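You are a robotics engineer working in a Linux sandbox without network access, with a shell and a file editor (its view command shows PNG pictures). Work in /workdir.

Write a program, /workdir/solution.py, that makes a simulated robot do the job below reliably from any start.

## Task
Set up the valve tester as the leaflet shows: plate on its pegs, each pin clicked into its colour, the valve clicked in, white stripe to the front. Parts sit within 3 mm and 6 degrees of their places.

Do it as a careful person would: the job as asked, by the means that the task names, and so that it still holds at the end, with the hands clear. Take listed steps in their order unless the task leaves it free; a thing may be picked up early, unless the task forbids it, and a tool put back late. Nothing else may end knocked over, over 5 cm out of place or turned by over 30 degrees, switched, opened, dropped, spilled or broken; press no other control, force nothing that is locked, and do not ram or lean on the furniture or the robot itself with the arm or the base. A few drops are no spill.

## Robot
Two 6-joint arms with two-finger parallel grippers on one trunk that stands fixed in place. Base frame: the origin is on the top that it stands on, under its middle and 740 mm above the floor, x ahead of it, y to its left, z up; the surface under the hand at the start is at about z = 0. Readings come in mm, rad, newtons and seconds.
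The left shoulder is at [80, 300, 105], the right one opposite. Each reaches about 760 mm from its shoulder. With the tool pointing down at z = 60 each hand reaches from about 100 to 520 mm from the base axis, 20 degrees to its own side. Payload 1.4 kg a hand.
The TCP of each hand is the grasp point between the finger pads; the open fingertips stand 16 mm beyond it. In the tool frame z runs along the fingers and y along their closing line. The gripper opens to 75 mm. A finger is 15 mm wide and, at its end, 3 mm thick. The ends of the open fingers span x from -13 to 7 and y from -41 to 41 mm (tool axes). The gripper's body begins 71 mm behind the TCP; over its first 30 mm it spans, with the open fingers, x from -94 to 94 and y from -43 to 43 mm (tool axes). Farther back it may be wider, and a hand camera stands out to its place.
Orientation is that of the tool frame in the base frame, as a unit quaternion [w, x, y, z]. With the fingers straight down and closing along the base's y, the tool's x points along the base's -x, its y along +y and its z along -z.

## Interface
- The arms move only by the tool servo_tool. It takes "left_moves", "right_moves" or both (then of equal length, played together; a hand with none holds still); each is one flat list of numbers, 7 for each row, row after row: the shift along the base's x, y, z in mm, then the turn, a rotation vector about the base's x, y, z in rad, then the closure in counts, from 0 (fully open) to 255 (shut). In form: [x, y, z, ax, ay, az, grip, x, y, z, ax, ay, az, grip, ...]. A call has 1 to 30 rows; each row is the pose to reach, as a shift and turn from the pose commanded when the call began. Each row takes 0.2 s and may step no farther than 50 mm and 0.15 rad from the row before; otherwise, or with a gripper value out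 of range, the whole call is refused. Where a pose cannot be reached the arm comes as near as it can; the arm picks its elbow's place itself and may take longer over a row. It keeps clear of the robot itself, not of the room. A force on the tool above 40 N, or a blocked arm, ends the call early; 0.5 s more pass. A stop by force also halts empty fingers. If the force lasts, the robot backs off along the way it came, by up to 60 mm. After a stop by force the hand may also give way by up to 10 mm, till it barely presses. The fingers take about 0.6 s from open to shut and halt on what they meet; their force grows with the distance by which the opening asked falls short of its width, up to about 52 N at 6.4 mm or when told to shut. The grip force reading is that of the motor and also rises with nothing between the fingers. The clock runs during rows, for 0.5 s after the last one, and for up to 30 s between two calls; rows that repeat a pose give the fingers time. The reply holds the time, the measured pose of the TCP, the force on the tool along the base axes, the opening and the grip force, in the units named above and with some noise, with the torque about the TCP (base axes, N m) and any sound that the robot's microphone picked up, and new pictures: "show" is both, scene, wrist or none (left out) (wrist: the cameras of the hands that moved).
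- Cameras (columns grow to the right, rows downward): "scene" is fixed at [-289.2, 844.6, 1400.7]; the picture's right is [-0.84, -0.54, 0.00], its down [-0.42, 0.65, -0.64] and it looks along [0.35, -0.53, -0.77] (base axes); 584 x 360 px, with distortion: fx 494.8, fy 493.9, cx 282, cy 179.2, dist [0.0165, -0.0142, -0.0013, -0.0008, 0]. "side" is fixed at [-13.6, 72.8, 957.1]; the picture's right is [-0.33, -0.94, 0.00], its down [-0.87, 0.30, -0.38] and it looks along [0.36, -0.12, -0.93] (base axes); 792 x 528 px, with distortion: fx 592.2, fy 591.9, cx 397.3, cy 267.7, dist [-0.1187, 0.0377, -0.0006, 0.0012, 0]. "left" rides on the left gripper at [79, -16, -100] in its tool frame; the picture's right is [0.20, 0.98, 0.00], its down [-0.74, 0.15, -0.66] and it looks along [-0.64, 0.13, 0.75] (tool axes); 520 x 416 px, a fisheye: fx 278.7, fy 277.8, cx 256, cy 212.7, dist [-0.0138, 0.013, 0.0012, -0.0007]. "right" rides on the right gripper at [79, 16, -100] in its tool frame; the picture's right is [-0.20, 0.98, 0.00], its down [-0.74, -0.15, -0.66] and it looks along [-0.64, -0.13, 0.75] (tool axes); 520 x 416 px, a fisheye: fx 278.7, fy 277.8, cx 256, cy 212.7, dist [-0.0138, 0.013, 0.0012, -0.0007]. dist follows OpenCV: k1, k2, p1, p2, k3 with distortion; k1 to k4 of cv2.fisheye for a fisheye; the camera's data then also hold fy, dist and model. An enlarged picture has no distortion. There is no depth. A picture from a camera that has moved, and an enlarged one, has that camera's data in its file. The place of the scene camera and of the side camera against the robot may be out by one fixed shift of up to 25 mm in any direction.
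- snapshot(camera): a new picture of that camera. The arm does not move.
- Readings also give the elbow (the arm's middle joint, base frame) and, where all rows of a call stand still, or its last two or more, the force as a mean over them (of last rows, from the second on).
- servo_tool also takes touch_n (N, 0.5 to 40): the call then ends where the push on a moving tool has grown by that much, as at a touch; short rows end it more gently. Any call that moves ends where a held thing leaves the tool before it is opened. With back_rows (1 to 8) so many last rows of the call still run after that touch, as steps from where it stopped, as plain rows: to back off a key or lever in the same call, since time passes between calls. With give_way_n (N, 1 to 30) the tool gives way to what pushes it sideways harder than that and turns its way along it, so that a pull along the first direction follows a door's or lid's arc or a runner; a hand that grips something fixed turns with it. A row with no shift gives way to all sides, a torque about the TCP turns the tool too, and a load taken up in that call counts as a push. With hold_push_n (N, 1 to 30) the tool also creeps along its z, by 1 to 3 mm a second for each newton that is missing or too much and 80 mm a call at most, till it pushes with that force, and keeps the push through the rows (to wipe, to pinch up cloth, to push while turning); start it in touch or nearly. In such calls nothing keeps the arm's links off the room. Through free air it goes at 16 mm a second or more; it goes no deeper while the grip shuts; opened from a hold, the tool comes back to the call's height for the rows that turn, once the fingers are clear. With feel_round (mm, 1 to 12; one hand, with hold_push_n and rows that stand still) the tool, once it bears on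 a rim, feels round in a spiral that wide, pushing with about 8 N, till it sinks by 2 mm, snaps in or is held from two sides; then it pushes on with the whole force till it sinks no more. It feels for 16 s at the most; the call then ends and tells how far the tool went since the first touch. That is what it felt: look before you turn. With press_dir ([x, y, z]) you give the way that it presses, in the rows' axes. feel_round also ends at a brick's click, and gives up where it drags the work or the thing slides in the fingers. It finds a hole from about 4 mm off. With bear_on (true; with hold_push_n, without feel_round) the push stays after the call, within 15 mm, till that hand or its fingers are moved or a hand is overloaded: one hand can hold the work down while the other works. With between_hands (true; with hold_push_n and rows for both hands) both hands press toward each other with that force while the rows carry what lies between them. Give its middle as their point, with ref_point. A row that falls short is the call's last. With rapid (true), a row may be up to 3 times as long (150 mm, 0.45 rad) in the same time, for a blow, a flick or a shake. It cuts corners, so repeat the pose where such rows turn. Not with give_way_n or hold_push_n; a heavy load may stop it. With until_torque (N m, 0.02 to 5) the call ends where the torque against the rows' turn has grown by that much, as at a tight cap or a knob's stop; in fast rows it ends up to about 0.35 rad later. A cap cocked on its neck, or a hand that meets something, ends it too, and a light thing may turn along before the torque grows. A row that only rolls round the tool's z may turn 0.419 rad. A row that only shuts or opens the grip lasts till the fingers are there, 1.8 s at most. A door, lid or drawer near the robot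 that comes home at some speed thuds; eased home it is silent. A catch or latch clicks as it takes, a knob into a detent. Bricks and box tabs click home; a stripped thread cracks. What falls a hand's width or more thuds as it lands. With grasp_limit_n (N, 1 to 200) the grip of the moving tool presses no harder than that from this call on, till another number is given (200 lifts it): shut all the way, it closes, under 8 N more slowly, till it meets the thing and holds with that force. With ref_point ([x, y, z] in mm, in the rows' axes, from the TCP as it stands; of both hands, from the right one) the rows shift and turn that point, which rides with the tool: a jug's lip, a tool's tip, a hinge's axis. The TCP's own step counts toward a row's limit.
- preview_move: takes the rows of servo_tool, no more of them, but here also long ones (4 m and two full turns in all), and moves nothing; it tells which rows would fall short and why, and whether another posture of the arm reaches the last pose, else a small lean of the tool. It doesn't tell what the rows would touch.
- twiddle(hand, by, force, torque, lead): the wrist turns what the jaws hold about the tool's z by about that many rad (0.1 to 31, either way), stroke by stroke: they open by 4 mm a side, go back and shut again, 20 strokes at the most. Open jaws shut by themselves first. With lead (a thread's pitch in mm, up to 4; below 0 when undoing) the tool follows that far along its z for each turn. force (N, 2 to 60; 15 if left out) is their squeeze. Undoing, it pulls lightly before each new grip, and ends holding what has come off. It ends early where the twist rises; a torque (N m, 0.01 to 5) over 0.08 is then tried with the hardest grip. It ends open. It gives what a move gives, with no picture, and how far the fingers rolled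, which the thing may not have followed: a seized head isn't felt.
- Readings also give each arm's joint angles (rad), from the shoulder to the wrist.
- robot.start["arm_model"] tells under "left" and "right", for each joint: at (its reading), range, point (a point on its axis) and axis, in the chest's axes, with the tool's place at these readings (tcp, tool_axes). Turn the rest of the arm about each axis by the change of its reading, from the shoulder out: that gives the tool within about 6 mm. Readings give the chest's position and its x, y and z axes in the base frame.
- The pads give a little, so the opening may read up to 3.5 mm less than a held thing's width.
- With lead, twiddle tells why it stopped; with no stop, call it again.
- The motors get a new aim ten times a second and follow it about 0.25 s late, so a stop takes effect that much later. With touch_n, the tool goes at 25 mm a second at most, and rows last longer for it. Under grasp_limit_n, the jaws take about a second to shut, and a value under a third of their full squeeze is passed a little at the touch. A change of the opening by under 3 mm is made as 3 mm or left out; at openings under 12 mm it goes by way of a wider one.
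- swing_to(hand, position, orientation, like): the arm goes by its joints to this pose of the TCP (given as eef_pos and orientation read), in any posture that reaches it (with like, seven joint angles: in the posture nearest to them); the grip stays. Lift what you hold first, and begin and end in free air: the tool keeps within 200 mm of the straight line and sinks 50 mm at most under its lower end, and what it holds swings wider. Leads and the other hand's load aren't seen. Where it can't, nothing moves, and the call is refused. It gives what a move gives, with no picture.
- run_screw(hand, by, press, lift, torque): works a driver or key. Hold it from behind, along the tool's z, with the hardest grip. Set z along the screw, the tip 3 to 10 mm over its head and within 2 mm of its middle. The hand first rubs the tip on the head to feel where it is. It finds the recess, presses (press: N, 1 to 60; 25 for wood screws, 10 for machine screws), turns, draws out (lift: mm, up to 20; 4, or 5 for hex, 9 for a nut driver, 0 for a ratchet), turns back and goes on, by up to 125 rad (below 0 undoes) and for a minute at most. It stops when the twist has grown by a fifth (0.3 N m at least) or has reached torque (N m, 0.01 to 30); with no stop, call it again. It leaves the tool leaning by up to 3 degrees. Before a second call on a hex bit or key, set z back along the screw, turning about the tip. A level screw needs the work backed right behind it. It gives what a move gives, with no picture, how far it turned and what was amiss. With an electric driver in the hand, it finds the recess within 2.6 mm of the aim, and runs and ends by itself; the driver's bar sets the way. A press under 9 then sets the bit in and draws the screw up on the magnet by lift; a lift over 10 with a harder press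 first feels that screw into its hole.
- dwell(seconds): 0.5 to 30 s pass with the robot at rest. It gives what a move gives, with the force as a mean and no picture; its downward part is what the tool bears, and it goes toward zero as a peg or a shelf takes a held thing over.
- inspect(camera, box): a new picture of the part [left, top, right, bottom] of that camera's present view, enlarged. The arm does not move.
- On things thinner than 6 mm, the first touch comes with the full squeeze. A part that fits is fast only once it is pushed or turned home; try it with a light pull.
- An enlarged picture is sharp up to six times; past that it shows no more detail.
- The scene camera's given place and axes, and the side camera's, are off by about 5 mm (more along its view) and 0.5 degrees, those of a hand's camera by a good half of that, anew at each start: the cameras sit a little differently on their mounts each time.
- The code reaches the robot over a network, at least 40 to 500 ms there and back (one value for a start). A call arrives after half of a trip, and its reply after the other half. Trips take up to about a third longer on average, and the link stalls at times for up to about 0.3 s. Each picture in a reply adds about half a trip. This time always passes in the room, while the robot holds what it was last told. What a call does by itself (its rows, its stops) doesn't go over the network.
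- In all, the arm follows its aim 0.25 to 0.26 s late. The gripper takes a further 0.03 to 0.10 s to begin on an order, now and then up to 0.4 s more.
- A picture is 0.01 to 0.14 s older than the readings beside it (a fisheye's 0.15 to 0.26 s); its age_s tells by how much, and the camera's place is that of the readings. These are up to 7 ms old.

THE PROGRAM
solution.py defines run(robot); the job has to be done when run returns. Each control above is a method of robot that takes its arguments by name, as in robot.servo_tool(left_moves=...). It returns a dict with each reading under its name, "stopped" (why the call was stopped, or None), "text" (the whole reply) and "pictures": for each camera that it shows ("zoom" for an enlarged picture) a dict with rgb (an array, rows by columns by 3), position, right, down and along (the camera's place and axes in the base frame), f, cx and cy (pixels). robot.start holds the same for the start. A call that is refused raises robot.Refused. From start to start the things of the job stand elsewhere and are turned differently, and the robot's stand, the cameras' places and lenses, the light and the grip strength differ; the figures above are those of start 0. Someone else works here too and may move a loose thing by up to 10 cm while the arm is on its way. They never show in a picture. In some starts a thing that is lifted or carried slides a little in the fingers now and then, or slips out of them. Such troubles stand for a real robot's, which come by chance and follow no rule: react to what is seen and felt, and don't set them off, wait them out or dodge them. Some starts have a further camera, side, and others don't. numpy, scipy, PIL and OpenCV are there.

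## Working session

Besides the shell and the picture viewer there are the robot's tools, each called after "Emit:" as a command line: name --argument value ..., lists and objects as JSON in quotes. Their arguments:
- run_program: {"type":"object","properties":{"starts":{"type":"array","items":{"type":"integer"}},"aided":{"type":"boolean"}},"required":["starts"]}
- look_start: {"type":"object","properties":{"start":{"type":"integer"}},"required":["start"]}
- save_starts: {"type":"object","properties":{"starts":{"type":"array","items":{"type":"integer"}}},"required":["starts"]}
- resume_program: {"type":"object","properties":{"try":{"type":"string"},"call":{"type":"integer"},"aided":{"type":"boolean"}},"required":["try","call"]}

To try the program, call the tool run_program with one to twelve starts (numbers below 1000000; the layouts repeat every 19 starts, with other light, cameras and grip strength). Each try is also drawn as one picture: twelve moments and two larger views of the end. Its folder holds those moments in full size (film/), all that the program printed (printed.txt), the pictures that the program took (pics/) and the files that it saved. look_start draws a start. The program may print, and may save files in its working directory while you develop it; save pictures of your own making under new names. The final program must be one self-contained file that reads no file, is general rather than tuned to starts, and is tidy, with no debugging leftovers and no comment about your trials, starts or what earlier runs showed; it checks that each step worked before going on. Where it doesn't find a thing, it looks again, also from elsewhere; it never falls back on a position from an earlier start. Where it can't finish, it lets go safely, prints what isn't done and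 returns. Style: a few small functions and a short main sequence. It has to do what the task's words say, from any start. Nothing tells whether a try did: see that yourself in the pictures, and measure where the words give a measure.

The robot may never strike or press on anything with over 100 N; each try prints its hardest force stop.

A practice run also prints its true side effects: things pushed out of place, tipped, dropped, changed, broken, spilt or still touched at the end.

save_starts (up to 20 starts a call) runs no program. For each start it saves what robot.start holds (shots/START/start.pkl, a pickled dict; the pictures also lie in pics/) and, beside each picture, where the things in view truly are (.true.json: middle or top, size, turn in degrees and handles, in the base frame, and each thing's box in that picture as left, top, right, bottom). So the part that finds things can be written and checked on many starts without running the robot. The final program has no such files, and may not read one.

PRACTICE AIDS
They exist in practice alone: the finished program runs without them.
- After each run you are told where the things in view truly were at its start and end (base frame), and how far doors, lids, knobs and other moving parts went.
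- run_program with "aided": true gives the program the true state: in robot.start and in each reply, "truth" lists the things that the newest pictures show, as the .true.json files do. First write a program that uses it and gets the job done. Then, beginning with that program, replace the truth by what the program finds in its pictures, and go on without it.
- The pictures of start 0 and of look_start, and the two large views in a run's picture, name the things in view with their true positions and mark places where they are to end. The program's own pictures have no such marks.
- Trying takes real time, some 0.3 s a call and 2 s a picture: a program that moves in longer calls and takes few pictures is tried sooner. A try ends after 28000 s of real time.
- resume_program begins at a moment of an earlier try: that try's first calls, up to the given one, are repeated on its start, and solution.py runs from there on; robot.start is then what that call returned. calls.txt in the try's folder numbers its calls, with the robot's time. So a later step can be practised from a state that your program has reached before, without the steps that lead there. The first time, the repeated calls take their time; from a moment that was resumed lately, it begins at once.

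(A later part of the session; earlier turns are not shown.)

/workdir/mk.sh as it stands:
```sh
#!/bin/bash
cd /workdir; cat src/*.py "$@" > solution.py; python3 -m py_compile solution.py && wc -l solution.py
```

```bash
cd /workdir && cat src/60_bench.py src/70_plan.py
```

```text
# ---------------------------------------------------------------- the bench: what stands where, and moving about it

JACK_VIEWS = ((0, 42, 300, 18), (-45, 45, 230, 20), (-25, 50, 210, 25), (0, 25, 250, 22), (20, 50, 220, 28),
              (40, 40, 240, 22))     # heading and elevation (degrees), distance, angle above the fingertips
REGIONS = ((30, 250), (10, -240), (20, 0), (-110, 130), (-110, -130), (30, 400), (30, -400))
LIFTS, TABLE = (0, 0.1, 0.2, 0.35, 0.55), prism(-50, BOARD, 2000)


class Bench:
    def __init__(self, robot):
        self.arms = Arm(robot, "left"), Arm(robot, "right")
        self.parts = [Plate(), *(Pin(colour) for colour in SLOTS), Valve()]
        self.tester, self.cups, self.done = None, [], []
        self.setbacks, self.chance = 0, np.random.default_rng(0)

    def other(self, arm):
        return self.arms[arm is self.arms[0]]

    def nearest_arms(self, point):
        return sorted(self.arms, key=lambda arm: length(point - arm.base))

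    def whim(self, shape):
        """Chance that enters the choices after a setback, so that a new try is not the same try."""
        return self.chance.normal(size=shape) * 0.2 * min(self.setbacks, 3)

    def solids(self, leave_out=None):
        """All that stands about, but for the arms."""
        solids = [*self.arms[0].body, self.arms[1].body[0]]
        if self.tester is not None:
            solids += placed(self.tester, TESTER_SOLIDS + LEAFLET_SOLIDS)
        solids += [prism(0, BOARD + CUP_HEIGHT, 8, at=cup[:2]) for cup in self.cups]
        if self.parts[-1].holder is not None:
            solids += placed(self.parts[-1].holder, [prism(-HOLDER_HEIGHT, 0, 17)])
        for part in self.parts:
            if part.pose is not None and part not in (leave_out, *(arm.load for arm in self.arms)):
                solids += placed(part.pose, part.solids)
        return solids

    def area(self, middle, reach):
        """A table of points on whatever is uppermost round a place: tester, board or table."""
        x, y = np.meshgrid(*np.add.outer(apply(inv(self.tester), middle)[:2], np.arange(-reach, reach, 2.0)))
        block_top = BLOCK_TOP + PLATE_THICK * (self.parts[0] in self.done)
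        z = np.select([(abs(x) < 42) & (abs(y) < 95), (abs(x - 35) < 90) & (abs(y) < 125),
                       (abs(x - 32) < 140) & (abs(y) < 370)], [block_top, PANEL, BOARD])
        return apply(self.tester, np.stack([x, y, z - BLOCK_TOP], -1))

    def go(self, arm, goal):
        """Takes the hand straight up out of a tight place, swings it over, and brings it straight down into one."""
        arm.fix, balls, heights = None, arm.balls(arm.width()), np.arange(0, 121, 12)
        if arm.load:
            balls = np.r_[balls, np.c_[apply(arm.held, arm.load.balls[:, :3]), arm.load.balls[:, 3]]]
        solids = [*self.solids(), *placed(self.other(arm).tool(), HAND_SPACE), TABLE]
        above = raised(np.array([arm.tool(), goal])[:, None], heights)
        freedom = np.minimum(clearance(above, balls, solids), 16) - 100 * (arm.margin(above) < 0.05) - heights / 30
        up, down = freedom.argmax(1)
        if up:
            arm.line(above[0, up], 12)
        arm.follow(free_way(arm, np.array([arm.tool(), above[1, down]]), balls, solids))
        if down:
            arm.line(goal, 10)

    def find_tester(self):
        """Looks at the jacks from many sides with both hands, and calibrates the arms on them."""
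        for arm in self.arms:
            arm.line(raised(arm.tool(), 25))
            self.go(arm, arm.park)
            arm.sight_fingers()
        sightings, guesses = {}, [np.array((x, y, BLOCK_TOP)) for x in (300, 380, 230) for y in (0, -110, 110)]
        for arm in self.arms:
            while self.tester is None:
                if not guesses:
                    raise Trouble("the tester is not to be seen")
                self.tester = self.sight_jacks(arm, guesses.pop(0), JACK_VIEWS[0], 170)[1]
            for manner in JACK_VIEWS:
                if arm.tcp_seen is None:
                    arm.sight_fingers()
                view, seen = self.sight_jacks(arm, place(self.tester), manner, 105)
                if seen is not None:
                    sightings.setdefault(arm, []).append((view.joints, inv(view.camera) @ seen))
                    self.tester = calibrate(sightings, self.tester)
            self.go(arm, arm.park)
            if len(sightings.get(arm, [])) < 3:
                raise Trouble(f"the {arm.side} camera does not make out the jacks")

    def sight_jacks(self, arm, point, manner, radius):
        heading, elevation, distance, above = np.array(manner) * (-np.sign(arm.base[1]) * DEG, DEG, 1, DEG)
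        station = arm.watching(point, heading_of(point - arm.base) + heading, elevation, distance, above)
        if arm.margin(station) < 0.04:
            return None, None
        with suppress(Trouble):     # wherever the hand gets to, its view may serve
            self.go(arm, station)
        for _ in range(2):
            view = arm.look(point, radius)
            seen, count = find_jacks(view)
            if count >= 16:
                return view, seen
            if count:
                point, radius = place(seen), 120
        return None, None

    def watch(self, arm, point, elevation, distance, across=(), leave_out=None, booked=()):
        """Takes the camera to where it has a free view of a point, crossing the lines from other cameras."""
        heading, tilt, far, above = every(HEADINGS, (-12, -6, 0, 8), (0.9, 1, 1.15, 1.35), (16, 24, 32))
        poses = arm.watching(point, heading, np.maximum(elevation + tilt, 16) * DEG, distance * far, above * DEG)
        solids = [*self.solids(), *booked, *placed(self.other(arm).tool(), HAND_SPACE), TABLE]
        liking = -abs(tilt) / 25 - 2 * abs(far - 1) - abs(above - 24) / 60 + self.whim(len(poses))
        for eye in across:
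            liking += 2.5 * np.minimum(abs(np.sin(heading - heading_of(point - eye))), 0.9)
        liking += ramp(arm.margin(poses), 0, 0.3) - length(place(poses) - place(arm.tool())) / 500
        eyes, near = place(poses @ arm.mount())[:, None], point + brick((-4, 4), (-4, 4), (3,))
        liking += 3 * in_sight(eyes, near, self.solids(leave_out)).mean(1)
        for index in np.argsort(-liking):
            if arm.margin(poses[index]) > 0.06 and clearance(poses[index], arm.balls(75), solids) > 20:
                self.go(arm, poses[index])
                return arm.set_opening(75) if arm.grip else None
        raise Trouble(f"the {arm.side} camera has nowhere to look from")

    def two_views(self, point, radius, elevation, distance, leave_out=None):
        arm, views = self.nearest_arms(point)[0], []
        self.park(self.other(arm))
        for _ in range(2):
            self.watch(arm, point, elevation, distance, [place(v.camera) for v in views], leave_out)
            views.append(arm.look(point, radius))
        return views

    def park(self, arm):
        if length(place(arm.tool()) - place(arm.park)) > 30:
            self.go(arm, arm.park)

    def spot(self, part, views, area, known, hints=()):
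        """The part's likeliest pose in an area, as one view shows it and the other bears it out, and its score."""
        taken, found = [solid for one in known for solid in placed(one.pose, one.solids)], []
        for view, other in permutations(views):
            fits = [fit(part.shown(T), [view], T, part.spread(T), 100) for T in (*hints, *part.guesses(view, area))]
            fits = [(T, score) for T, score in fits if gaps(apply(T, (0, 0, part.height / 2)), taken) > 4]
            for T, score in sorted(fits, key=lambda one: -one[1])[:3]:
                found.append((T, 0.7 * score + 0.3 * fit(part.shown(T), [other], T, part.spread(T), 100)[1]))
        return best(found)

    def note(self, views, area, known):
        """Notes the cups that the views show in an area, and the parts that are not known or clearer elsewhere."""
        for part in (one for one in self.parts if one not in known):
            T, score = self.spot(part, views, area, known)
            same = part.pose is not None and T is not None and length(place(T) - place(part.pose)) < 10
            if score > max(part.least - 0.08, part.score - (0.2 if same else 0.05)):
                part.pose, part.score = T, score
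                if isinstance(part, Pin) and upright(T):
                    self.note_cup(place(T))
        for view in views:
            for point in spots(view, white, area + CUP_HEIGHT * Z, 7, 10):
                cup, score = fit(CUP, [view], pose(point), UPRIGHT)
                if score > 0.62:
                    self.note_cup(place(cup))

    def note_cup(self, point):
        if point[2] < PANEL:
            self.cups = [cup for cup in self.cups if length(cup - point) > 14] + [point]

    def survey(self, region):
        middle = self.area(apply(self.tester, (*region, 0)), 2)[1, 1]
        views, area = self.two_views(middle, 180, 58, 310), self.area(middle, 150)
        if abs(region[1]) > 125:
            area = np.where(area[..., 2:] < PANEL - 1, area, np.nan)
        self.note(views, area, self.done)

    def study(self, part):
        """Looks closely where a part was last seen, and at what stands round it; tells whether it is there."""
        middle = apply(part.pose, (0, 0, part.middle))
        views = self.two_views(middle, part.size + 30, part.elevation + 27, 160 + 2 * part.size, part)
        area = self.area(middle, part.size + 25)
        T, score = self.spot(part, views, area, self.done, [part.pose])
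        if score < part.least:
            part.pose, part.score = None, 0
            return False
        for view in views:      # each view is a few mm out; make them agree on the part
            seen, share = fit(part.shown(T), [view], T, np.multiply(part.spread(T), (1, 1, 1, 0, 0, 0)))
            view.camera = pose((place(T) - place(seen)) * (share > 0.35)) @ view.camera
        part.pose, part.score = T, score
        self.note(views, area, [*self.done, part])
        return True

    def find(self, part):
        """Finds a part, searching outwards from where it was last seen."""
        last = apply(inv(self.tester), place(part.pose))[:2] if part.pose is not None else (30, 0)
        if part.pose is not None and self.study(part):
            return
        for region in sorted(REGIONS, key=lambda region: length(np.subtract(region, last))):
            self.survey(region)
            if part.pose is not None and self.study(part):
                return
        raise Trouble(f"the {part.name} is not to be seen")


def in_sight(eyes, points, solids):
    """Whether the lines from the eyes to the points are free."""
    lines = points[..., None, :] + (eyes - points)[..., None, :] * np.linspace(0.03, 0.9, 36)[:, None]**1.3
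    return gaps(lines, solids).min(-1) > 1.5


def free_way(arm, ends, balls, solids):
    """A swing between two poses, lifted at the shoulder or by way of the parking place as the things about need."""
    (q0, q1), wanted, ways = arm.motor_angles(ends), min(20, clearance(ends, balls, solids).min() - 3), []
    for detour, lifts in product(([], [arm.motor_angles(arm.park)]), sorted(product(LIFTS, LIFTS), key=sum)):
        up0, up1 = ([q - lift * np.eye(6)[1]] if lift else [] for q, lift in zip((q0, q1), lifts))
        postures = [q0, *up0, *detour, *up1, q1]
        path = np.vstack([arm.arc(a, b) for a, b in zip(postures, postures[1:])] + [ends[1:]])
        from_ends = length(place(path)[:, None] - place(ends)).min(1)
        room = clearance(path, balls, solids)
        ways.append(((room - np.minimum(wanted + 0.25 * from_ends, 20)).min() - 5 * len(detour), room.min(), path))
        if ways[-1][0] > -5 * len(detour):
            break
    _, room, path = max(ways, key=lambda way: way[0])
    if room < min(wanted, 0) - 3:
        raise Trouble(f"no free way for the {arm.side} arm")
    return path

# ---------------------------------------------------------------- choosing grips

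LIFT = 30


def comfort(arm, poses, opening, solids, least_room=1):
    """How well the hand can come down to each pose, 3 at best; minus infinity where it cannot."""
    flat, balls = poses.reshape(-1, 4, 4), arm.balls(opening)
    margin = np.minimum(arm.margin(flat), arm.margin(raised(flat, LIFT)))
    lowest = flat[:, 2, 3] + (flat[:, 2, :3] @ balls[:, :3].T - balls[:, 3]).min(-1)
    room = np.where((margin > 0.07) & (lowest > np.minimum(flat[:, 2, 3] - FINGER_TIP, BOARD) - 1), 6.0, -np.inf)
    for height in (0, 8, 18, LIFT):
        free = room > least_room
        room[free] = np.minimum(room[free], clearance(raised(flat[free], height), balls, solids))
    ease = np.where(room > least_room, room / 3 + ramp(margin, 0, 0.35), -np.inf)
    ease[room > least_room] -= 2 * ramp(clearance(flat[room > least_room], balls, arm.body), 55, 0)
    return ease.reshape(poses.shape[:-2])


def picking(bench, arm, part, least_room):
    """The grips in which the arm can take a part, and how well it gets there with the part in its camera's view."""
    grips, liking = part.grips(part.pose)
    solids = [(raised(middle, -5 * (middle[2, 3] + sizes[2] < part.pose[2, 3])), sizes)      # what bears it is no hindrance
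              for middle, sizes in bench.solids(part)]
    liking = liking + comfort(arm, part.pose @ grips, part.opening, solids, least_room) + bench.whim(len(grips))
    possible = [index for index in np.flatnonzero(np.isfinite(liking)) if arm.reaches(part.pose @ grips[index])]
    grips, liking = grips[possible], liking[possible]
    if possible:
        eyes = place(raised(part.pose @ grips, 15) @ arm.mount())
        seen = in_sight(eyes[:, None], apply(part.pose, np.outer((2, 12, 22), Z)) + 3 * Z, solids).mean(1)
        squeezed = part.pose @ grips @ seated(inv(grips))
        liking += 4 * seen * ramp(unit(eyes - place(part.pose))[:, 2], 0, 0.45)
        liking += np.minimum(clearance(squeezed, part.balls, solids), 0)
    return grips, liking


def homing(bench, arm, part, grips):
    """The part's possible goal poses, and for each grip how well each can be reached and watched."""
    goals, solids = bench.tester @ part.goal @ rot(Z, part.spins), bench.solids(part)
    tools = goals @ grips[:, None]
    ease = comfort(arm, tools, part.opening, solids) + bench.whim(len(goals))
    possible = np.isfinite(ease)
    eyes = place(raised(tools[possible], part.depth) @ arm.mount())
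    steepness = unit(eyes - place(goals[0]))[:, 2]
    watched = (steepness < np.cos(32 * DEG)) & in_sight(eyes, place(goals[0]) + 3 * Z, solids)
    ease[possible] += np.where(watched, ramp(steepness, 0, 0.3), -np.inf)
    return goals, ease


def resting_places(bench, arm, part):
    """Free places on the board, first those where the part can best be taken in a grip that serves for its goal."""
    x, y, heading = every(np.arange(-80, 150, 25), np.sign(arm.base[1]) * np.arange(160, 350, 25), HEADINGS)
    rests, solids = part.resting(apply(bench.tester, np.c_[x, y, 0 * x]) * (1, 1, 0), heading), bench.solids(part)
    on_board = abs(apply(inv(bench.tester) @ rests, part.balls[:, :3])[..., :2] - (32, 0)) < (128, 358)
    rests = rests[on_board.all((1, 2)) & (clearance(rests, part.balls, solids) > 14)]
    if not len(rests):
        return
    grips, liking = part.grips(rests[0])
    liking = liking + homing(bench, arm, part, grips)[1].max(1)
    next_grips = grips[np.argsort(-liking)[:np.clip(np.isfinite(liking).sum(), 1, 12)]]
    tools = rests[:, None] @ next_grips
    ease = comfort(arm, tools, part.opening + 14, solids) - 2 * ramp(length(place(tools) - arm.base), 230, 130)
    liking = ease.max(1).clip(-5) + bench.whim(len(rests)) - length(place(rests) - place(part.pose)) / 200
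    for index in np.argsort(-liking)[:300]:
        if arm.reaches(tools[index, ease[index].argmax()], spare=18):
            yield rests[index]


def plan(bench, part):
    """The arm, its grip, and a place to lay the part down first if no grip serves for the goal as well."""
    hides_the_jacks = isinstance(part, Plate) and part.pose[2, 3] > PANEL
    for least_room in (2.5, 0.5, -2):
        choices = []
        for arm in bench.nearest_arms(place(part.pose)):
            grips, picks = picking(bench, arm, part, least_room)
            if len(grips):
                holds = inv(seated(inv(grips)))
                both = np.where(part.firm(holds), picks + homing(bench, arm, part, holds)[1].max(1), -np.inf)
                if np.isfinite(both).any() and not hides_the_jacks:
                    return arm, grips[both.argmax()], None
                choices.append((arm, grips, holds, picks))
        for arm, grips, holds, picks in choices:
            for rest in resting_places(bench, arm, part):
                both = 2 * picks + comfort(arm, rest @ holds, part.opening, bench.solids(part))
                if np.isfinite(both).any() and arm.reaches(rest @ holds[both.argmax()]):
                    return arm, grips[both.argmax()], rest
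    raise Trouble(f"no grip reaches the {part.name}")
```

```bash
cd /workdir && cat src/80_skills.py src/90_main.py; cat dev/harness.py
```

```text
# ---------------------------------------------------------------- handling

def pick(bench, arm, part, grip):
    """Comes down on a part, looking again on the way, grips it and lifts it."""
    bench.park(bench.other(arm))
    arm.set_opening(part.opening)
    bench.go(arm, raised(part.pose @ grip, LIFT + 8))
    if not any([look_again(arm, part, grip, height) for height in (LIFT - 4, 14)]):
        raise Trouble(f"the {part.name} is not where it was")
    arm.settle(part.pose @ grip)
    arm.load, arm.held, part.origin = part, seated(inv(arm.tool()) @ part.pose), part.pose
    arm.set_opening(0, grasp_limit_n=200 if upright(part.pose) else 20)
    check_hold(arm)
    arm.line(raised(arm.tool(), LIFT + 8), 6)
    arm.set_opening(0, grasp_limit_n=200)
    check_hold(arm)


def look_again(arm, part, grip, height):
    """From so high over the grip, puts the part's pose right; tells whether the part is seen."""
    arm.settle(raised(part.pose @ grip, height))
    view = arm.look(apply(part.pose, (0, 0, part.middle)), part.size + 5)
    seen, score = fit(part.shown(part.pose), [view], part.pose, np.multiply(part.spread(part.pose), 0.6), 400)
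    if score > part.faintest:
        part.pose = seen
    return score > part.faintest


def check_hold(arm):
    if not 1.5 < arm.width() < arm.load.thickness + 2:
        part, arm.load = arm.load, None
        arm.set_opening(part.opening)
        raise Trouble(f"the {part.name} is not between the fingers")


def let_go(bench, arm):
    """Opens as wide as there is room for, and draws the fingers back before they rise."""
    part, solids = arm.load, bench.solids()
    widths = arm.width() + part.opening - part.thickness + np.array([2, 6, 10, 14])
    arm.set_opening(max(widths, key=lambda w: min(clearance(arm.tool(), finger_balls(w), solids), 3) + w / 10))
    arm.load, part.pose = None, arm.tool() @ arm.held
    arm.line(arm.tool() @ pose(-14 * Z), 4)
    arm.line(raised(arm.tool(), LIFT), 6)


def lay_down(bench, arm, rest):
    tool = rest @ inv(arm.held)
    bench.go(arm, raised(tool, LIFT))
    check_hold(arm)
    arm.lower(raised(tool, 8))
    arm.lower(raised(tool, -2), landing=True)
    let_go(bench, arm)


def look_at_goal(arm, part):
    return arm.look(place(part.target) + (part.height + part.depth) / 2 * Z, part.size + 12)


def take_bearings(bench, arm, part):
    """A view of the part's place and what is over it; unless it is too flat, the landmarks there put the arm's pose right."""
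    view = look_at_goal(arm, part)
    if arm.fix is None or unit(place(view.camera) - place(part.target))[2] > np.sin(13 * DEG):
        seen = part.tester_in(view, bench.tester, 6 if arm.fix is None else 1.5)
        if seen is not None:
            fix = bench.tester @ inv(seen)
            arm.fix, view.camera = fix if arm.fix is None else fix @ arm.fix, fix @ view.camera
    if arm.fix is None:
        raise Trouble(f"the {arm.side} camera does not make out the place of the {part.name}")
    return view


def measure(bench, arm, part):
    """Sees where the held part is, which may have slid in the fingers; returns its shift and turn from its goal."""
    check_hold(arm)
    views = [take_bearings(bench, one, part) for one in (bench.other(arm), arm)[:part.cameras]]
    holes = (-np.inf, -np.inf, -change(part.target, arm.tool() @ arm.held)[2])
    shape = [(apply(arm.held, np.maximum(corners, holes)), paint) for corners, paint in part.exposed]
    seen, score = best(fit(shape, views, arm.tool(), np.multiply(part.in_hand, scale), 600) for scale in (0.4, 1))
    if score < 0.25:
        raise Trouble(f"the {part.name} is not to be made out in the fingers")
    part.pose = seen @ arm.held
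    arm.held = inv(arm.tool()) @ part.pose
    return change(part.target, part.pose)


def line_up(bench, arm, part):
    """Brings the held part to just over its holes."""
    hover = raised(part.target, part.depth + 3)
    arm.lower(raised(hover, 9) @ inv(arm.held))
    measure(bench, arm, part)
    for _ in range(6):
        arm.lower(hover @ inv(arm.held))
        off = measure(bench, arm, part)
        aside = length(off[:2]) + part.size * abs(off[5]) * (len(part.spins) == 1)
        if aside < 1.2 and length(off[3:5]) < 2 * DEG or off[2] < part.depth - 4:
            return
        arm.hop(pose(0.3 * off[:3] * (1, 1, 0)) @ hover @ inv(arm.held))


def bring_over(bench, arm, part):
    """Sets the other hand's camera to watch the part's place, and carries the part there."""
    goals, ease = homing(bench, arm, part, inv(arm.held)[None])
    if ease.max() == -np.inf:
        raise Trouble(f"the {part.name} cannot reach its place in this grip")
    part.target, watcher = goals[ease.argmax()], bench.other(arm)
    low, high = raised(part.target @ inv(arm.held), np.array([0, part.depth + 45]))
    bench.watch(watcher, place(part.target), part.elevation, 220 + part.size, [place(low @ arm.mount())], part,
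                placed(low, HAND_SPACE) + placed(high, HAND_SPACE))
    take_bearings(bench, watcher, part)
    bench.go(arm, high)
    if part.cameras == 2:
        take_bearings(bench, arm, part)


def insert(bench, arm, part):
    """Guides the held part into its holes and lets go of it there. A hand that comes from above pushes it home."""
    bring_over(bench, arm, part)
    arm.snapped = False
    for _ in range(4):
        line_up(bench, arm, part)
        if part.seat + arm.lower(raised(part.target, part.seat) @ inv(arm.held), landing=True) < part.depth - 4:
            if arm.tool()[2, 2] < -np.cos(52 * DEG):
                arm.push(part.pushes)
            if arm.snapped or measure(bench, arm, part)[2] < part.stands:
                return let_go(bench, arm)
        arm.line(raised(part.target, part.depth + 45) @ inv(arm.held), 4)
    raise Trouble(f"the {part.name} does not find its way in")


def in_place(bench, arm, part):
    """Looks whether the part is home now that it is let go; a click is half of the proof."""
    views = [look_at_goal(one, part) for one in (bench.other(arm), arm)[:part.cameras]]
    spread, looser = np.array([(1.5, 1.5, 2, 0.02, 0.02, 0.03), (0.1, 0.1, 0, 0.004, 0.004, 0)])
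    part.pose, score = best(fit(part.shown(part.target), views, raised(part.target, proud), spread + proud * looser)
                            for proud in (0, 5, 10, 15))
    off = change(part.target, part.pose)
    return score > part.least and length(off[:2]) < 2.8 + arm.snapped and off[2] < 1.5 + 2 * arm.snapped and length(off[3:]) < 5.5 * DEG


def back_off(bench, put_back):
    """Takes a held part back over where it came from, or puts it down there, and draws the other hand away."""
    for arm in bench.arms:
        with suppress(Trouble):
            if arm.load or arm.tool()[2, 3] < 140:
                arm.line(raised(arm.tool(), LIFT), 6)
        if arm.width() < 1.5:
            arm.load = None
    for arm in sorted(bench.arms, key=lambda arm: arm.load is not None):
        with suppress(Trouble):
            if arm.load and put_back:
                lay_down(bench, arm, arm.load.origin)
            bench.go(arm, raised(arm.load.origin, LIFT + 8) @ inv(arm.held) if arm.load else arm.park)


def advance(bench, part):
    """Takes a part to its place, or first to where it can be gripped better; tells whether it is home."""
    arm = next((arm for arm in bench.arms if arm.load), None)
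    if arm is None:
        bench.find(part)
        part.aim(bench.tester)
        arm, grip, rest = plan(bench, part)
        pick(bench, arm, part, grip)
        if rest is not None:
            lay_down(bench, arm, rest)
            return False
    insert(bench, arm, part)
    return in_place(bench, arm, part) and part.target[2, 3] > PANEL


def install(bench, part):
    """Gets a part into its place, beginning anew where a step does not work."""
    bench.setbacks = 0
    for attempt in range(16):
        try:
            if advance(bench, part):
                return bench.done.append(part)
            bench.setbacks += attempt > 1
        except Trouble as trouble:
            print(f"Setback: {trouble}.")
            bench.setbacks += 1
            back_off(bench, put_back=bench.setbacks % 3 == 0)
    raise Trouble(f"the {part.name} will not go into its place")


def run(robot):
    bench = Bench(robot)
    try:
        bench.find_tester()
        for region in REGIONS[:2]:
            with suppress(Trouble):
                bench.survey(region)
        for part in bench.parts:
            install(bench, part)
    except Trouble as trouble:
        print(f"Stopped: {trouble}. Not in place:", ", ".join(p.name for p in bench.parts if p not in bench.done))
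    back_off(bench, put_back=True)

import pickle as _pk, time as _time, traceback as _tb, sys as _sys
np.set_printoptions(precision=1, suppress=True, linewidth=200)
_f = open('out.txt', 'w'); _N = [0, 0]; _S = {}
D6 = np.array([1, 1, 1, 57.3, 57.3, 57.3])
def P(*a):
    print(f"[{_N[0]} {Arm.latest['time']:.0f}s]" if Arm.latest else '', *a, file=_f, flush=True)
def _overlay(v, items):
    im = np.nan_to_num(v.rgb).astype(np.uint8)[..., ::-1].copy()
    for j, (shape, T) in enumerate(items):
        eye = apply(inv(T), v.camera[:3, 3])
        for corners, _ in shape:
            for u in np.clip(v.project(apply(T, outline(corners, eye)[0])), -1000, 2000):
                cv2.circle(im, (int(u[0] * 16), int(u[1] * 16)), 14, [(255, 0, 255), (0, 255, 0)][j % 2], -1, cv2.LINE_AA, 4)
    return im
def _wrap(owner, name, after=None, before=None):
    get = (lambda: owner[name]) if isinstance(owner, dict) else (lambda: getattr(owner, name))
    try: f = get()
    except (KeyError, AttributeError): return
    def g(*a, **k):
        if before: before(*a, **k)
        t = _time.process_time(); r = f(*a, **k); _S['cpu'] = _time.process_time() - t
        if after: after(r, *a, **k)
        return r
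    owner.__setitem__(name, g) if isinstance(owner, dict) else setattr(owner, name, g)
class _Robot:
    def __init__(self, r): self._r, self.start, self.Refused = r, r.start, r.Refused
    def __getattr__(self, name):
        f = getattr(self._r, name)
        def g(**k):
            r = f(**k); _N[0] += 1
            if name == 'servo_tool':
                side = 'left' if 'left_moves' in k else 'right'; m = np.reshape(k[side + '_moves'], (-1, 7))
                opts = {a: b for a, b in k.items() if not a.endswith('moves')}
                extra = {a[-30:]: b for a, b in r.items() if a not in self.start and b is not None and 'stops so' not in a and 'mean force' not in a and 'joints allow' not in a}
                if opts or r['stopped'] or extra or _S.get('loud') or m[-1, 6] != _S.get(side):
                    print(f"   [{_N[0]} {r['time']:.0f}s] {side[0]} n{len(m)}", m[-1, :3], opts or '', 'pos', np.array(r[side + '_eef_pos']), 'F', np.array(r[side + '_ft_force']),
                          'w', r[side + '_gripper_width'], r['stopped'] or '', extra or '', file=_f, flush=True)
                _S[side] = m[-1, 6]
            return r
        return g
def _looked(v, arm, point, radius):
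    _N[1] += 1; v.n = _N[1]; v.side = arm.side; v.width = arm.width(); v.given = v.camera.copy()
    d = dict(v.__dict__); d['rgb'] = cv2.imencode('.png', v.rgb.astype(np.uint8))[1]; _pk.dump(d, open(f'v{v.n:03}.pkl', 'wb'))
def _caller(n):
    f = _sys._getframe(n)
    while f.f_code.co_name.startswith('<') or f.f_code.co_name == 'best': f = f.f_back
    return f.f_code.co_name
def _fitted(r, shape, views, start, spread, trials=0):
    caller = _caller(3)
    if caller == 'sight_fingers':
        P('  fingers', views[0].side, views[0].n, f'{r[1]:.2f}', place(inv(start) @ r[0])); cv2.imwrite(f'o{views[0].n:03}.jpg', _overlay(views[0], [(shape, r[0])])); return
    if caller in ('spot', 'guesses', 'note', 'study'): return
    if caller == 'tester_in' and r[1] <= getattr(views[0], 'top', 0): return
    if caller == 'tester_in': views[0].top = r[1]; start = _S['bench'].tester
    _pk.dump(dict(caller=caller, views=[(v.n, v.camera) for v in views], start=start, spread=spread, result=r, part=_S.get('part'), held=[a.held for a in _S['bench'].arms if a.load]), _log); _log.flush()
    if caller == 'tester_in': views[0].reg = f'{views[0].side[0]}{views[0].n} {r[1]:.2f} {change(start, r[0])[:3]}'; views[0].lm = shape, r[0]; return
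    key = views[0].n
    if _S.get('key') == key and r[1] <= _S['score']: return
    P(f'  fit {caller}', [getattr(v, 'reg', v.n) for v in views] if _S.get('key') != key else 'better', f'{r[1]:.2f}', 'moved', change(start, r[0]) * D6)
    _S.update(key=key, score=r[1])
    for v in views: cv2.imwrite(f'o{v.n:03}.jpg', _overlay(v, [(shape, r[0])] + ([(v.lm[0], _S['bench'].tester)] if hasattr(v, 'lm') else [])))
def _spotted(r, b, part, views, area, known, hints=()):
    T, sc = r
    if sc > 0.33 and (hints or _caller(4) == 'survey' or part.pose is None or length(place(T) - place(part.pose)) > 8):
        P(f'  {"STUDY" if hints else "seen"} {part.name} v{views[0].n} {sc:.2f}', place(T), 'z-axis', (T[:3, 2] * 100).round(), f'hd {np.degrees(heading_of(T[:, 0] if T[2, 2] > .7 else T[:, 2])):.0f}')
    if hints and T is not None:
        for v in views: cv2.imwrite(f'o{v.n:03}.jpg', _overlay(v, [(part.shown(T), T)] + [(CUP[1:], pose(c)) for c in b.cups]))
def _planned(r, bench, part):
    t = part.pose @ r[1]
    P(f'plan {part.name} {_S["cpu"]:.1f}s', r[0].side, 'tool z', (t[:3, 2] * 100).round(), 'x', (t[:3, 0] * 100).round(), 'grip', place(r[1]), 'rest', None if r[2] is None else place(r[2]))
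_log = open('fits.pkl', 'wb'); _G = globals(); _fit = fit
_wrap(Arm, 'push', lambda *a: _S.update(loud=0), lambda *a: _S.update(loud=0)); _wrap(Arm, 'lower', lambda r, a, g, **k: r < 1.3 or P('     blocked at', change(g, a.tool())[:3]))
_wrap(Arm, 'look', _looked); _wrap(_G, 'fit', _fitted); fit.__wrapped__ = _fit; _wrap(Bench, 'spot', _spotted); _wrap(_G, 'plan', _planned)
_wrap(_G, 'measure', lambda r, *a, **k: P('     off', r * D6))
_wrap(_G, 'install', None, lambda b, p: (_S.update(part=p.name, bench=b), P('=====', p.name)))
for _n in ('pick', 'insert', 'lay_down', 'let_go', 'line_up', 'back_off'): _wrap(_G, _n, None, lambda *a, _n=_n, **k: P('--', _n))
_wrap(_G, 'in_place', lambda r, b, a, p: P('inserted' if r else 'NOT HOME', 'snap' * a.snapped, change(p.target, p.pose) * D6))
_wrap(Arm, 'can_play', lambda r, a, s: r or P('     preview refuses', _caller(3)))
_wrap(Plate, 'tester_in', lambda r, p, v, t, reach: r is None or P('  jacks', v.n, change(t, r) * D6))
_wrap(Bench, 'survey', lambda r, b, region: P('survey', region, f'{_S["cpu"]:.1f}s cups', [tuple(c[:2].round().astype(int).tolist()) for c in b.cups]))
_wrap(Bench, 'find_tester', lambda r, b: (P('tester', place(b.tester), np.degrees(heading_of(b.tester[:, 0])).round(1)), _pk.dump(dict(T=b.tester, errors=[a.errors for a in b.arms]), open('cal.pkl', 'wb'))))
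def _dump(name):
    b = _S.get('bench')
    if b: _pk.dump(dict(tester=b.tester, cups=b.cups, poses=[p.pose for p in b.parts], targets=[p.target for p in b.parts], origins=[p.origin for p in b.parts], holder=b.parts[-1].holder, done=[b.parts.index(p) for p in b.done], go=_S.get('go'),
                        arms=[dict(errors=a.errors, fix=a.fix, held=a.held, load=a.load and b.parts.index(a.load)) for a in b.arms],
                        latest={k: v for k, v in Arm.latest.items() if k != 'pictures'}), open(f'{name}{_N[0]}.pkl', 'wb'))
_wrap(Bench, 'go', None, lambda b, a, g: _S.update(go=(a.side, g), bench=b)); _wrap(_G, 'plan', None, lambda *a: _dump('plan'))
Trouble.__init__ = lambda self, *a: (Exception.__init__(self, *a), P('TROUBLE', *a), _dump('trouble'))[0]
_install = install
def install(b, p):
    _bo = _G['back_off']
    def bo(b, put_back):
        if b.setbacks > 4: raise KeyError
        return _bo(b, put_back)
    _G['back_off'] = bo
    try: return _install(b, p)
    except KeyError:
        P('GAVE UP', p.name); _bo(b, True)
        if p.name == 'plate': raise Trouble('plate')
        if p.pose is None: p.pose = pose((0, 0, 2000))
        b.done.append(p)
    finally: _G['back_off'] = _bo
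_run = run
def run(robot):
    _pk.dump({k: v for k, v in robot.start.items()}, open('start.pkl', 'wb'))
    try: _run(_Robot(robot))
    except Trouble: pass
    except Exception: P('CRASH', _tb.format_exc())
    P('end; pictures', _N[1], 'cpu', round(_time.process_time()))
```

```bash
cd /workdir && cat dev/tools.py dev/resume.py && ls runs/025_start219 | head -20 && grep -n "===== valve" -A 110 runs/025_start219/out.txt | grep -v "preview ref" | cut -c1-210 | head -130
```

```text
import glob,pickle,sys,os
sys.path.insert(0,'/workdir/tmp')
from mont import mont
exec(''.join(open(f).read() for f in sorted(glob.glob('/workdir/src/*.py'))))
np.set_printoptions(precision=2, suppress=True, linewidth=170)
def unpack(d):
    v=View.__new__(View); v.__dict__.update(d); v.rgb=v.rgb.astype(np.float32); return v
def load(f): return unpack(pickle.load(open(f,'rb')))
def ortho(v,T,x0,x1,y0,y1,s,step=10,gain=1):
    u,w=np.meshgrid(np.arange(x0,x1,1/s),np.arange(y0,y1,1/s))
    im=np.nan_to_num(v.sample(apply(T,np.stack([u,w,0*u],-1)))[0])
    im=np.clip(im*gain,0,255).astype(np.uint8)[...,::-1].copy(); o=im.copy()
    for x in range(int(np.ceil(x0/step))*step,int(x1),step):
        cv2.line(o,(int((x-x0)*s),0),(int((x-x0)*s),9999),(255,255,255),1); cv2.putText(im,str(x),(int((x-x0)*s)+1,10),0,.35,(0,255,255))
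    for y in range(int(np.ceil(y0/step))*step,int(y1),step):
        cv2.line(o,(0,int((y-y0)*s)),(9999,int((y-y0)*s)),(255,255,255),1); cv2.putText(im,str(y),(0,int((y-y0)*s)-2),0,.35,(0,255,255))
    return cv2.addWeighted(im,.7,o,.3,0)
def plane(o,a,b):
    T=np.eye(4); T[:3,0]=a; T[:3,1]=b; T[:3,2]=np.cross(a,b); T[:3,3]=o; return T
def runs(pat): return sorted(glob.glob('/workdir/runs/'+pat), key=lambda s:(s.split('/')[-1][:3], int(s.split('start')[-1])))
class Rb: pass
def cal(d):
    c=pickle.load(open(d+'/cal.pkl','rb')); rb=Rb(); rb.start=pickle.load(open(d+'/start.pkl','rb'))
    arms={s:Arm(rb,s) for s in ('left','right')}
    for a,e in zip(arms.values(),c['errors']): a.errors=e
    tr={t['name']:t for t in rb.start['truth']}
    return arms,c,tr
def reload(d,name,arms):
    v=load(f'{d}/{name}.pkl'); a=arms[v.side]; v.tool=a.true_pose(a.joints(v.reading)); v.camera=v.tool@a.mount(); return v
def overlay(v,items,crop=None,gain=1,size=None):
    im=np.clip(np.nan_to_num(v.rgb)*gain,0,255).astype(np.uint8)[...,::-1].copy(); k=1; o=np.zeros(2)
    if crop is not None:
        c=v.project(np.array(crop[0],float)); r=crop[1]*v.f/np.linalg.norm(v.camera[:3,3]-crop[0]); size=size or 520; k=size/2/r; o=c-r
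        im=cv2.warpAffine(im,np.array([[k,0,-o[0]*k],[0,k,-o[1]*k]]),(size,size),flags=cv2.INTER_CUBIC)
    for j,(shape,T) in enumerate(items):
        eye=apply(inv(T),v.camera[:3,3])
        for corners,_ in shape:
            p,out=outline(corners,eye)
            for u in (v.project(apply(T,p))-o)*k: cv2.circle(im,(int(u[0]*16),int(u[1]*16)),16,[(255,0,255),(0,255,0),(255,255,0)][j%3],-1,cv2.LINE_AA,4)
    return im
def true_pose(T,tr,name):
    tc=np.array(tr['card valve tester']['centre']); t=tr[name]
    return T@pose(np.array(t['centre'])-(tc[0]-35,tc[1],BLOCK_TOP),Z*(t['yaw']+90)*DEG)
def tune(build,params,cases,steps,rounds=3):
    """cases: [views,T,spread]; coordinate search on the fit score"""
    params=dict(params)
    def total(p,upd=False):
        s=0
        for c in cases:
            T,sc=fit(build(p,*c[3:]),c[0],c[1],c[2],1.5); s+=sc
            if upd: c[1]=T
        return s/len(cases)
    for r in range(rounds):
        total(params,True)
        for k,st in steps.items():
            ds=np.array([-2,-1,0,1,2])*st/1.6**r
            sc=np.array([total({**params,k:params[k]+d}) for d in ds]); w=np.exp((sc-sc.max())/(.25*np.ptp(sc)+1e-9)); params[k]=round(float(params[k]+w@ds/w.sum()),2)
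        print(params,round(total(params),3),flush=True)
    return params

def state(d,name):
    s=pickle.load(open(f'{d}/{name}.pkl','rb')); rb=Rb(); rb.start=pickle.load(open(d+'/start.pkl','rb')); b=Bench(rb)
    b.tester,b.cups,b.done=s['tester'],s['cups'],[b.parts[i] for i in s['done']]
    for p,T,G in zip(b.parts,s['poses'],s['targets']): p.pose,p.target=T,G
    for a,e in zip(b.arms,s['arms']): a.errors,a.fix,a.held,a.load=e['errors'],e.get('fix'),e['held'],None if e['load'] is None else b.parts[e['load']]
    Arm.latest=s['latest']; return b,s
def view(d,n):
    v=View.__new__(View); v.__dict__.update(pickle.load(open(f'{d}/v{n:03}.pkl','rb'))); v.rgb=cv2.imdecode(v.rgb,1).astype(np.float32); v.painted={}; return v
def fits(d):
    f=open(d+'/fits.pkl','rb'); out=[]
    while True:
        try: out.append(pickle.load(f))
        except EOFError: return out
# resume.py RUNDIR STATE [extra python run before the installs] -> solution.py that goes on from that state
import sys,pickle,base64,zlib,subprocess,numpy as np
d,name=sys.argv[1:3]; extra=sys.argv[3] if len(sys.argv)>3 else ''
s=pickle.load(open(f'runs/{d}/{name}.pkl','rb')); st=pickle.load(open(f'runs/{d}/start.pkl','rb'))
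st={k:v for k,v in st.items() if k!='truth'}; st['pictures']={k:{**v,'rgb':np.zeros_like(v['rgb'])} for k,v in st['pictures'].items() if k in('left','right')}
blob=base64.b64encode(zlib.compress(pickle.dumps((st,s)))).decode()
open('tmp/res.py','w').write(open('dev/harness.py').read()+f'''
import base64,zlib
def _run(robot):
    st,s=_pk.loads(zlib.decompress(base64.b64decode("{blob}")))
    robot.start=st; _pk.dump(st,open('start.pkl','wb')); b=Bench(robot); _S['bench']=b
    b.tester,b.cups,b.done=s['tester'],s['cups'],[b.parts[i] for i in s['done']]
    b.parts[-1].holder=s.get('holder')
    for p,T,G,O in zip(b.parts,s['poses'],s['targets'],s.get('origins',s['poses'])): p.pose,p.target,p.origin=T,G,O
    for a,e in zip(b.arms,s['arms']): a.errors,a.fix,a.held,a.load=e['errors'],e.get('fix'),e['held'],None if e['load'] is None else b.parts[e['load']]
    Arm.latest=robot.dwell(seconds=0.5)
    for a in b.arms: a.grip=255 if a.load else int(np.clip(255*(1-a.width()/75),0,255))*(a.width()<73)
    exec({extra!r},globals(),locals())
    try:
        for part in b.parts:
            if part not in b.done: install(b,part)
    finally: back_off(b,True)
''')
subprocess.run(['./mk.sh','tmp/res.py'])
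cal.pkl
calls.txt
film
film.png
fits.pkl
o001.jpg
o002.jpg
o020.jpg
o021.jpg
o022.jpg
o023.jpg
o025.jpg
o026.jpg
o027.jpg
o028.jpg
o029.jpg
o030.jpg
o031.jpg
o032.jpg
o033.jpg
253:[619 936s] ===== valve
254-   [622 946s] r n3 [0. 0. 0.]  pos [ 301.9 -265.1  215.9] F [ 0.5  0.1 -1.9] w 75.0  
255-[625 950s]   STUDY valve v138 0.68 [ 364.9 -250.4   28. ] z-axis [  1.   1. 100.] hd 25
256-[625 950s] plan valve 0.1s right tool z [ 38.  31. -87.] x [-67. -56. -49.] grip [-4.9 -1.3 91.9] rest None
257-[625 950s] -- pick
258-   [626 956s] r n3 [0. 0. 0.]  pos [ 345.2 -302.4  195.8] F [-2.9  2.2 -3.1] w 64.0  
259-[630 960s]   fit look_again [140] 0.60 moved [-0.3  2.6 -0.8  0.5 -1.2  1.2]
260-[638 971s]   fit look_again [141] 0.63 moved [ 0.2 -0.1 -0.4 -0.2  0.2  0.2]
261-   [641 976s] r n3 [0. 0. 0.] {'grasp_limit_n': 200} pos [ 367.2 -254.1  121.5] F [-1.5 -0.3  1.7] w 24.8  
262-   [643 979s] r n3 [0. 0. 0.] {'grasp_limit_n': 200} pos [ 364.6 -254.1  152.5] F [-2.4  0.7 -2.6] w 24.8  
263-[643 979s] -- insert
264-   [646 987s] r n3 [-0.1 -0.  12. ]  pos [ 365.2 -254.1  167.2] F [-0.1 -0.7  1.1] w 0.0 stopped in row 3 (right hand): the held thing left the tool; the commanded pose is now the measured one {'stopped in 
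265-[646 987s] TROUBLE the right arm stopped: stopped in row 3 (right hand): the held thing left the tool; the commanded pose is now the measured one
266-[646 987s] -- back_off
267-   [651 999s] r n3 [0. 0. 0.]  pos [ 297.4 -268.   218.1] F [ 1.  -1.7  1.8] w 75.0  
268-[654 1003s]   STUDY valve v143 0.60 [ 381.7 -249.6   35.7] z-axis [100.   1.  -8.] hd 1
269-[654 1003s] plan valve 0.5s right tool z [ 58.   1. -82.] x [-82.  -1. -58.] grip [-6.1  0.  50.9] rest [ 415.1 -231.9   27. ]
270-[654 1003s] -- pick
271-   [655 1010s] r n3 [0. 0. 0.]  pos [ 347.3 -299.   189.6] F [-2.3  0.6 -1.9] w 64.0  
272-[660 1018s]   fit look_again [145] 0.43 moved [-1.5  4.1 -1.  -0.   1.5 -0.2]
273-[663 1020s]   fit look_again [146] 0.56 moved [ 1.2  1.4 -0.9 -0.1  0.5 -0.9]
274-   [666 1026s] r n3 [0. 0. 0.] {'grasp_limit_n': 20} pos [ 441.8 -248.7   39.1] F [-2.2  0.   1.5] w 40.7  
275-   [668 1030s] r n3 [0. 0. 0.] {'grasp_limit_n': 200} pos [ 436.4 -250.2   62.3] F [ 0.4  0.2 -2.5] w 40.0  
276-[668 1030s] -- lay_down
277-[684 1055s] -- let_go
278-   [685 1056s] r n3 [0. 0. 0.]  pos [ 419.  -287.6   33.8] F [-1.2  0.5  1.4] w 65.1  
279-   [691 1072s] r n3 [0. 0. 0.]  pos [ 388.2 -326.6  191.4] F [ 0.2  1.  -1.7] w 75.0  
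280-[694 1079s]   STUDY valve v147 0.56 [ 415.2 -234.    25.6] z-axis [   4. -100.    8.] hd -88
281-[694 1079s] plan valve 0.1s right tool z [ -4.  43. -90.] x [-2. 90. 43.] grip [-6.9  0.  60. ] rest None
282-[694 1079s] -- pick
283-   [695 1085s] r n3 [0. 0. 0.]  pos [ 375.2 -235.3  174. ] F [ 1.  -0.2  1.8] w 64.0  
284-[700 1092s]   fit look_again [149] 0.54 moved [-0.8  2.2  0.3 -0.2 -0.1 -0.7]
285-[703 1095s]   fit look_again [150] 0.54 moved [ 0.6  1.3 -0.2  0.3  0.   0.1]
286-   [706 1101s] r n3 [0. 0. 0.] {'grasp_limit_n': 20} pos [ 422.5 -297.2   39.9] F [-4.4  0.1  1.5] w 40.7  
287-   [708 1105s] r n3 [0. 0. 0.] {'grasp_limit_n': 200} pos [ 421.8 -296.4   67.7] F [-0.6  0.  -2.6] w 40.2  
288-[708 1105s] -- insert
289-[713 1120s] -- line_up
290-[719 1126s]   fit measure ['l153 0.79 [ 0.4  0.5 -0.3]', 'r154 0.80 [-0.9 -1.6 -1.1]'] 0.38 moved [ 0.4 -0.8  0.3 -0.3 -0.9  0.4]
291-[719 1126s]   fit measure better 0.43 moved [-1.3 -5.1 -0.5 -1.6 -0.2  0.3]
292-[719 1126s]      off [-1.2 -6.  25.7 -1.4  0.1  0.1]
293-[723 1130s]   fit measure ['l155 0.65 [-0.7  0.9  0.4]', 'r156 0.61 [-0.1  1.1 -0.9]'] 0.43 moved [-0.9 -2.3 -0.4 -0.5 -0.4  0.2]
294-[723 1130s]   fit measure better 0.44 moved [-1.  -2.1 -0.3 -0.8 -0.5  0.4]
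295-[723 1130s]      off [-2.  -1.8 14.1 -0.5  0.1  0.5]
296-[727 1134s]   fit measure ['l157 0.68 [-0.3 -0.2 -0. ]', 'r158 0.68 [-0.5 -0.7  0.7]'] 0.47 moved [ 0.2 -0.3 -0.6  0.1 -0.6  0.2]
297-[727 1134s]      off [ 0.8 -0.1 17.8 -0.  -0.4  0.3]
298-[734 1144s]      blocked at [0.8 2.1 8.3]
299-[736 1144s]   fit measure ['l159 0.60 [-0.4  0.9  0.5]', 'r160 0.65 [ 0.   0.7 -1.3]'] 0.45 moved [ 0.  -0.9 -0.9 -0.2  0.3 -0.1]
300-[736 1144s]   fit measure better 0.46 moved [ 0.  -0.7 -1.   0.4  0.2 -0.1]
301-[736 1144s]      off [ 1.4  4.1  8.4  2.5 -0.1 -0.7]
302-[737 1149s] -- line_up
303-[742 1153s]   fit measure ['l161 0.79 [-0.   0.1  0.2]', 'r162 0.74 [1.2 1.  0.5]'] 0.46 moved [ 0.  -0.1  0.3  0.2 -0.1  0. ]
304-[742 1153s]      off [-0.7  0.2 26.5 -0.1  0.   0. ]
305-[746 1156s]   fit measure ['l163 0.65 [-0.7  0.8  0.5]', 'r164 0.70 [-0.1  0.6 -0.9]'] 0.50 moved [-0.1  0.1 -0.   0.5 -0.2  0. ]
306-[746 1156s]      off [ 0.2  0.3 14.8  0.4 -0.3  0. ]
307-[751 1160s]   fit measure ['l165 0.55 [-0.2  0.1  1.9]', 'r166 0.59 [-0.9  1.5  1.3]'] 0.44 moved [-0.  -0.5 -0.3 -0.5 -0.1  0.1]
308-[751 1160s]   fit measure better 0.48 moved [ 0.3  0.9  0.8 -3.   1.1 -0. ]
309-[751 1160s]      off [ 0.6 -3.5  0.3 -3.   0.9 -0. ]
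310-[751 1160s] -- let_go
311-   [752 1163s] r n3 [0. 0. 0.]  pos [ 372.5 -256.7   93.3] F [-0.1 -1.4  0.7] w 75.0  
312-[756 1166s]   fit in_place [167, 168] 0.44 moved [ 1.3 -1.2 -1.5 -0.6  0.4 -0.1]
313-[756 1166s] inserted  [ 1.3 -1.2 -1.5 -0.6  0.4 -0.1]
314-[762 1184s]   STUDY valve v169 0.63 [ 366.6 -246.3   29.4] z-axis [ -0.   1. 100.] hd -116
315-[762 1184s] plan valve 0.0s right tool z [ 49. -43. -76.] x [-58.  50. -65.] grip [-1.8 -6.6 91.1] rest None
316-[762 1184s] -- pick
317-   [763 1189s] r n3 [0. 0. 0.]  pos [ 315.5 -218.2  185.8] F [-1.7 -2.9 -1.7] w 64.0  
318-[767 1194s]   fit look_again [171] 0.65 moved [-0.7 -1.5 -1.1 -0.5 -0.1  0.3]
319-[772 1200s]   fit look_again [172] 0.68 moved [ 0.3  0.9 -0.5 -0.1 -0.2 -0.2]
320-   [775 1204s] r n3 [0. 0. 0.] {'grasp_limit_n': 200} pos [ 366.1 -242.7  119.2] F [2.6 0.5 1.9] w 24.8  
321-   [777 1208s] r n3 [0. 0. 0.] {'grasp_limit_n': 200} pos [ 363.6 -243.4  149.7] F [ 0.2 -0.9 -2.8] w 24.8  
322-[777 1208s] -- insert
323-[781 1220s] -- line_up
324-[786 1226s]   fit measure ['l175 0.87 [ 0.3 -0.  -0.1]', 'r176 0.85 [-1.4 -0.2  1.1]'] 0.58 moved [ 0.2 -0.3  0.2 -0.2  0.3 -0.3]
325-[786 1226s]   fit measure better 0.59 moved [ 0.5 -0.3  0.1 -0.2  0.5 -0.7]
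326-[786 1226s]      off [ 1.4 -1.6 26.9 -0.1  0.1 -0.6]
327-[789 1228s]   fit measure ['l177 0.84 [-0.3  0.4  0.1]', 'r178 0.58 [-0.7 -0.6  1.4]'] 0.58 moved [-0.1 -0.   0.1  0.  -0.1  0.1]
328-[789 1228s]   fit measure better 0.59 moved [-0.1  0.1  0.1  0.  -0.1 -0.1]
329-[789 1228s]      off [-0.  -2.1 17.9 -0.4  0.2 -0.2]
330-[793 1233s]   fit measure ['l179 0.81 [ 0.4 -0.4 -0.2]', 'r180 0.60 [-0.5 -1.1  0.7]'] 0.60 moved [-0.2 -0.3 -0.  -0.1  0.1 -0.1]
331-[793 1233s]   fit measure better 0.60 moved [-0.3 -0.2 -0.  -0.1  0.1 -0.3]
332-[793 1233s]      off [ 0.1 -1.3 17.9 -0.3 -0.1 -0.4]
333-[799 1239s]   fit measure ['l181 0.83 [ 0.4 -0.4  0.2]', 'r182 0.66 [ 0.7 -1.9  0.5]'] 0.60 moved [ 0.2 -0.3  0.   0.2 -0.2  0. ]
334-[799 1239s]   fit measure better 0.60 moved [ 0.2 -0.1 -0.   0.1 -0.2 -0.2]
335-[799 1239s]      off [-0.5  1.  18.2  0.3 -0.2  0. ]
336-[810 1253s]      blocked at [-0.5  1.1  4.1]
337-[823 1264s]   fit measure ['l183 0.38 [ 1.8  1.5 -0.4]', 'r184 0.40 [-0.7  0.7 -0.4]'] 0.55 moved [-0.3  0.4  0.1 -0.3  0.2 -0.1]
338-[823 1264s]   fit measure better 0.56 moved [-0.2  0.7  0.1 -0.5  0.3 -0.4]
339-[823 1264s]      off [-1.3  1.6 10.6  0.   0.5 -0.6]
340-[824 1269s] -- line_up
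341-[828 1272s]   fit measure ['l185 0.86 [ 0.8 -0.  -0.3]', 'r186 0.85 [ 0.5 -0.7  0.9]'] 0.57 moved [ 0.1 -0.2 -0.2 -0.2  0.  -0. ]
342-[828 1272s]   fit measure better 0.58 moved [ 0.3  0.3 -0.3 -0.4  0.  -0.2]
343-[828 1272s]      off [-0.8 -1.3 27.3 -0.7  0.   0. ]
344-[831 1274s]   fit measure ['l187 0.84 [-0.3  0.1  0. ]', 'r188 0.65 [-0.4 -0.6  0.8]'] 0.58 moved [ 0.   0.   0.2  0.1  0.  -0.1]
345-[831 1274s]   fit measure better 0.58 moved [ 0.   0.1  0.2  0.   0.  -0.4]
346-[831 1274s]      off [ 0.8 -0.6 19.2 -0.  -0.2 -0.3]
347-[836 1280s]   fit measure ['l189 0.78 [ 0.4 -0.5 -0.1]', 'r190 0.59 [-0.9 -1.   0.8]'] 0.59 moved [-0.  -0.6 -0.3 -0.1 -0.1  0. ]
348-[836 1280s]   fit measure better 0.59 moved [ 0.  -0.6 -0.3 -0.1 -0.1 -0.2]
349-[836 1280s]      off [ 0.5 -0.5 17.   0.1 -0.2 -0. ]
350-[847 1294s]      blocked at [-0.8  0.8  3.5]
351-[862 1308s]   fit measure ['l191 0.41 [ 0.2  1.1 -0.2]', 'r192 0.38 [-0.3  1.2 -0.3]'] 0.58 moved [-0.2 -0.6  0.3  0.3 -0.1 -0. ]
352-[862 1308s]      off [-1.3  1.5 11.1  0.7  0.1 -0.4]
353-[863 1312s] -- line_up
354-[867 1315s]   fit measure ['l193 0.82 [ 0.7  0.1 -0.3]', 'r194 0.82 [-0.9  0.1  1.5]'] 0.59 moved [-0.1  0.3  0.2 -0.1  0.1 -0.1]
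355-[867 1315s]   fit measure better 0.59 moved [-0.1  0.4  0.2 -0.2  0.1 -0.3]
356-[867 1315s]      off [ 2.  -0.3 26.4 -0.2  0.  -0.2]
357-[871 1319s]   fit measure ['l195 0.80 [ 0.3 -0.3 -0. ]', 'r196 0.55 [ 0.2 -1.   0.8]'] 0.56 moved [ 0.1 -0.   0.   0.2 -0.1  0. ]
358-[871 1319s]   fit measure better 0.58 moved [ 0.2  0.2 -0.1  0.1 -0.1 -0.2]
359-[871 1319s]      off [ 0.9 -0.8 16.5 -0.  -0.6 -0.4]
360-[876 1325s]   fit measure ['l197 0.83 [ 0.4 -0.3 -0.2]', 'r198 0.60 [-0.4 -1.1  0.8]'] 0.59 moved [-0.1 -0.5  0.3 -0.1  0.1 -0.1]
361-[876 1325s]      off [-0.1 -0.3 17.9 -0.2  0.2 -0.2]
362-[887 1338s]      blocked at [-0.4 -0.4  3.9]
363-[900 1350s]   fit measure ['l199 0.40 [-0.1  0.8  0.1]', 'r200 0.41 [ 0.   0.2 -0.9]'] 0.55 moved [-0.1  0.2 -0.2 -0.5  0.1 -0. ]
```

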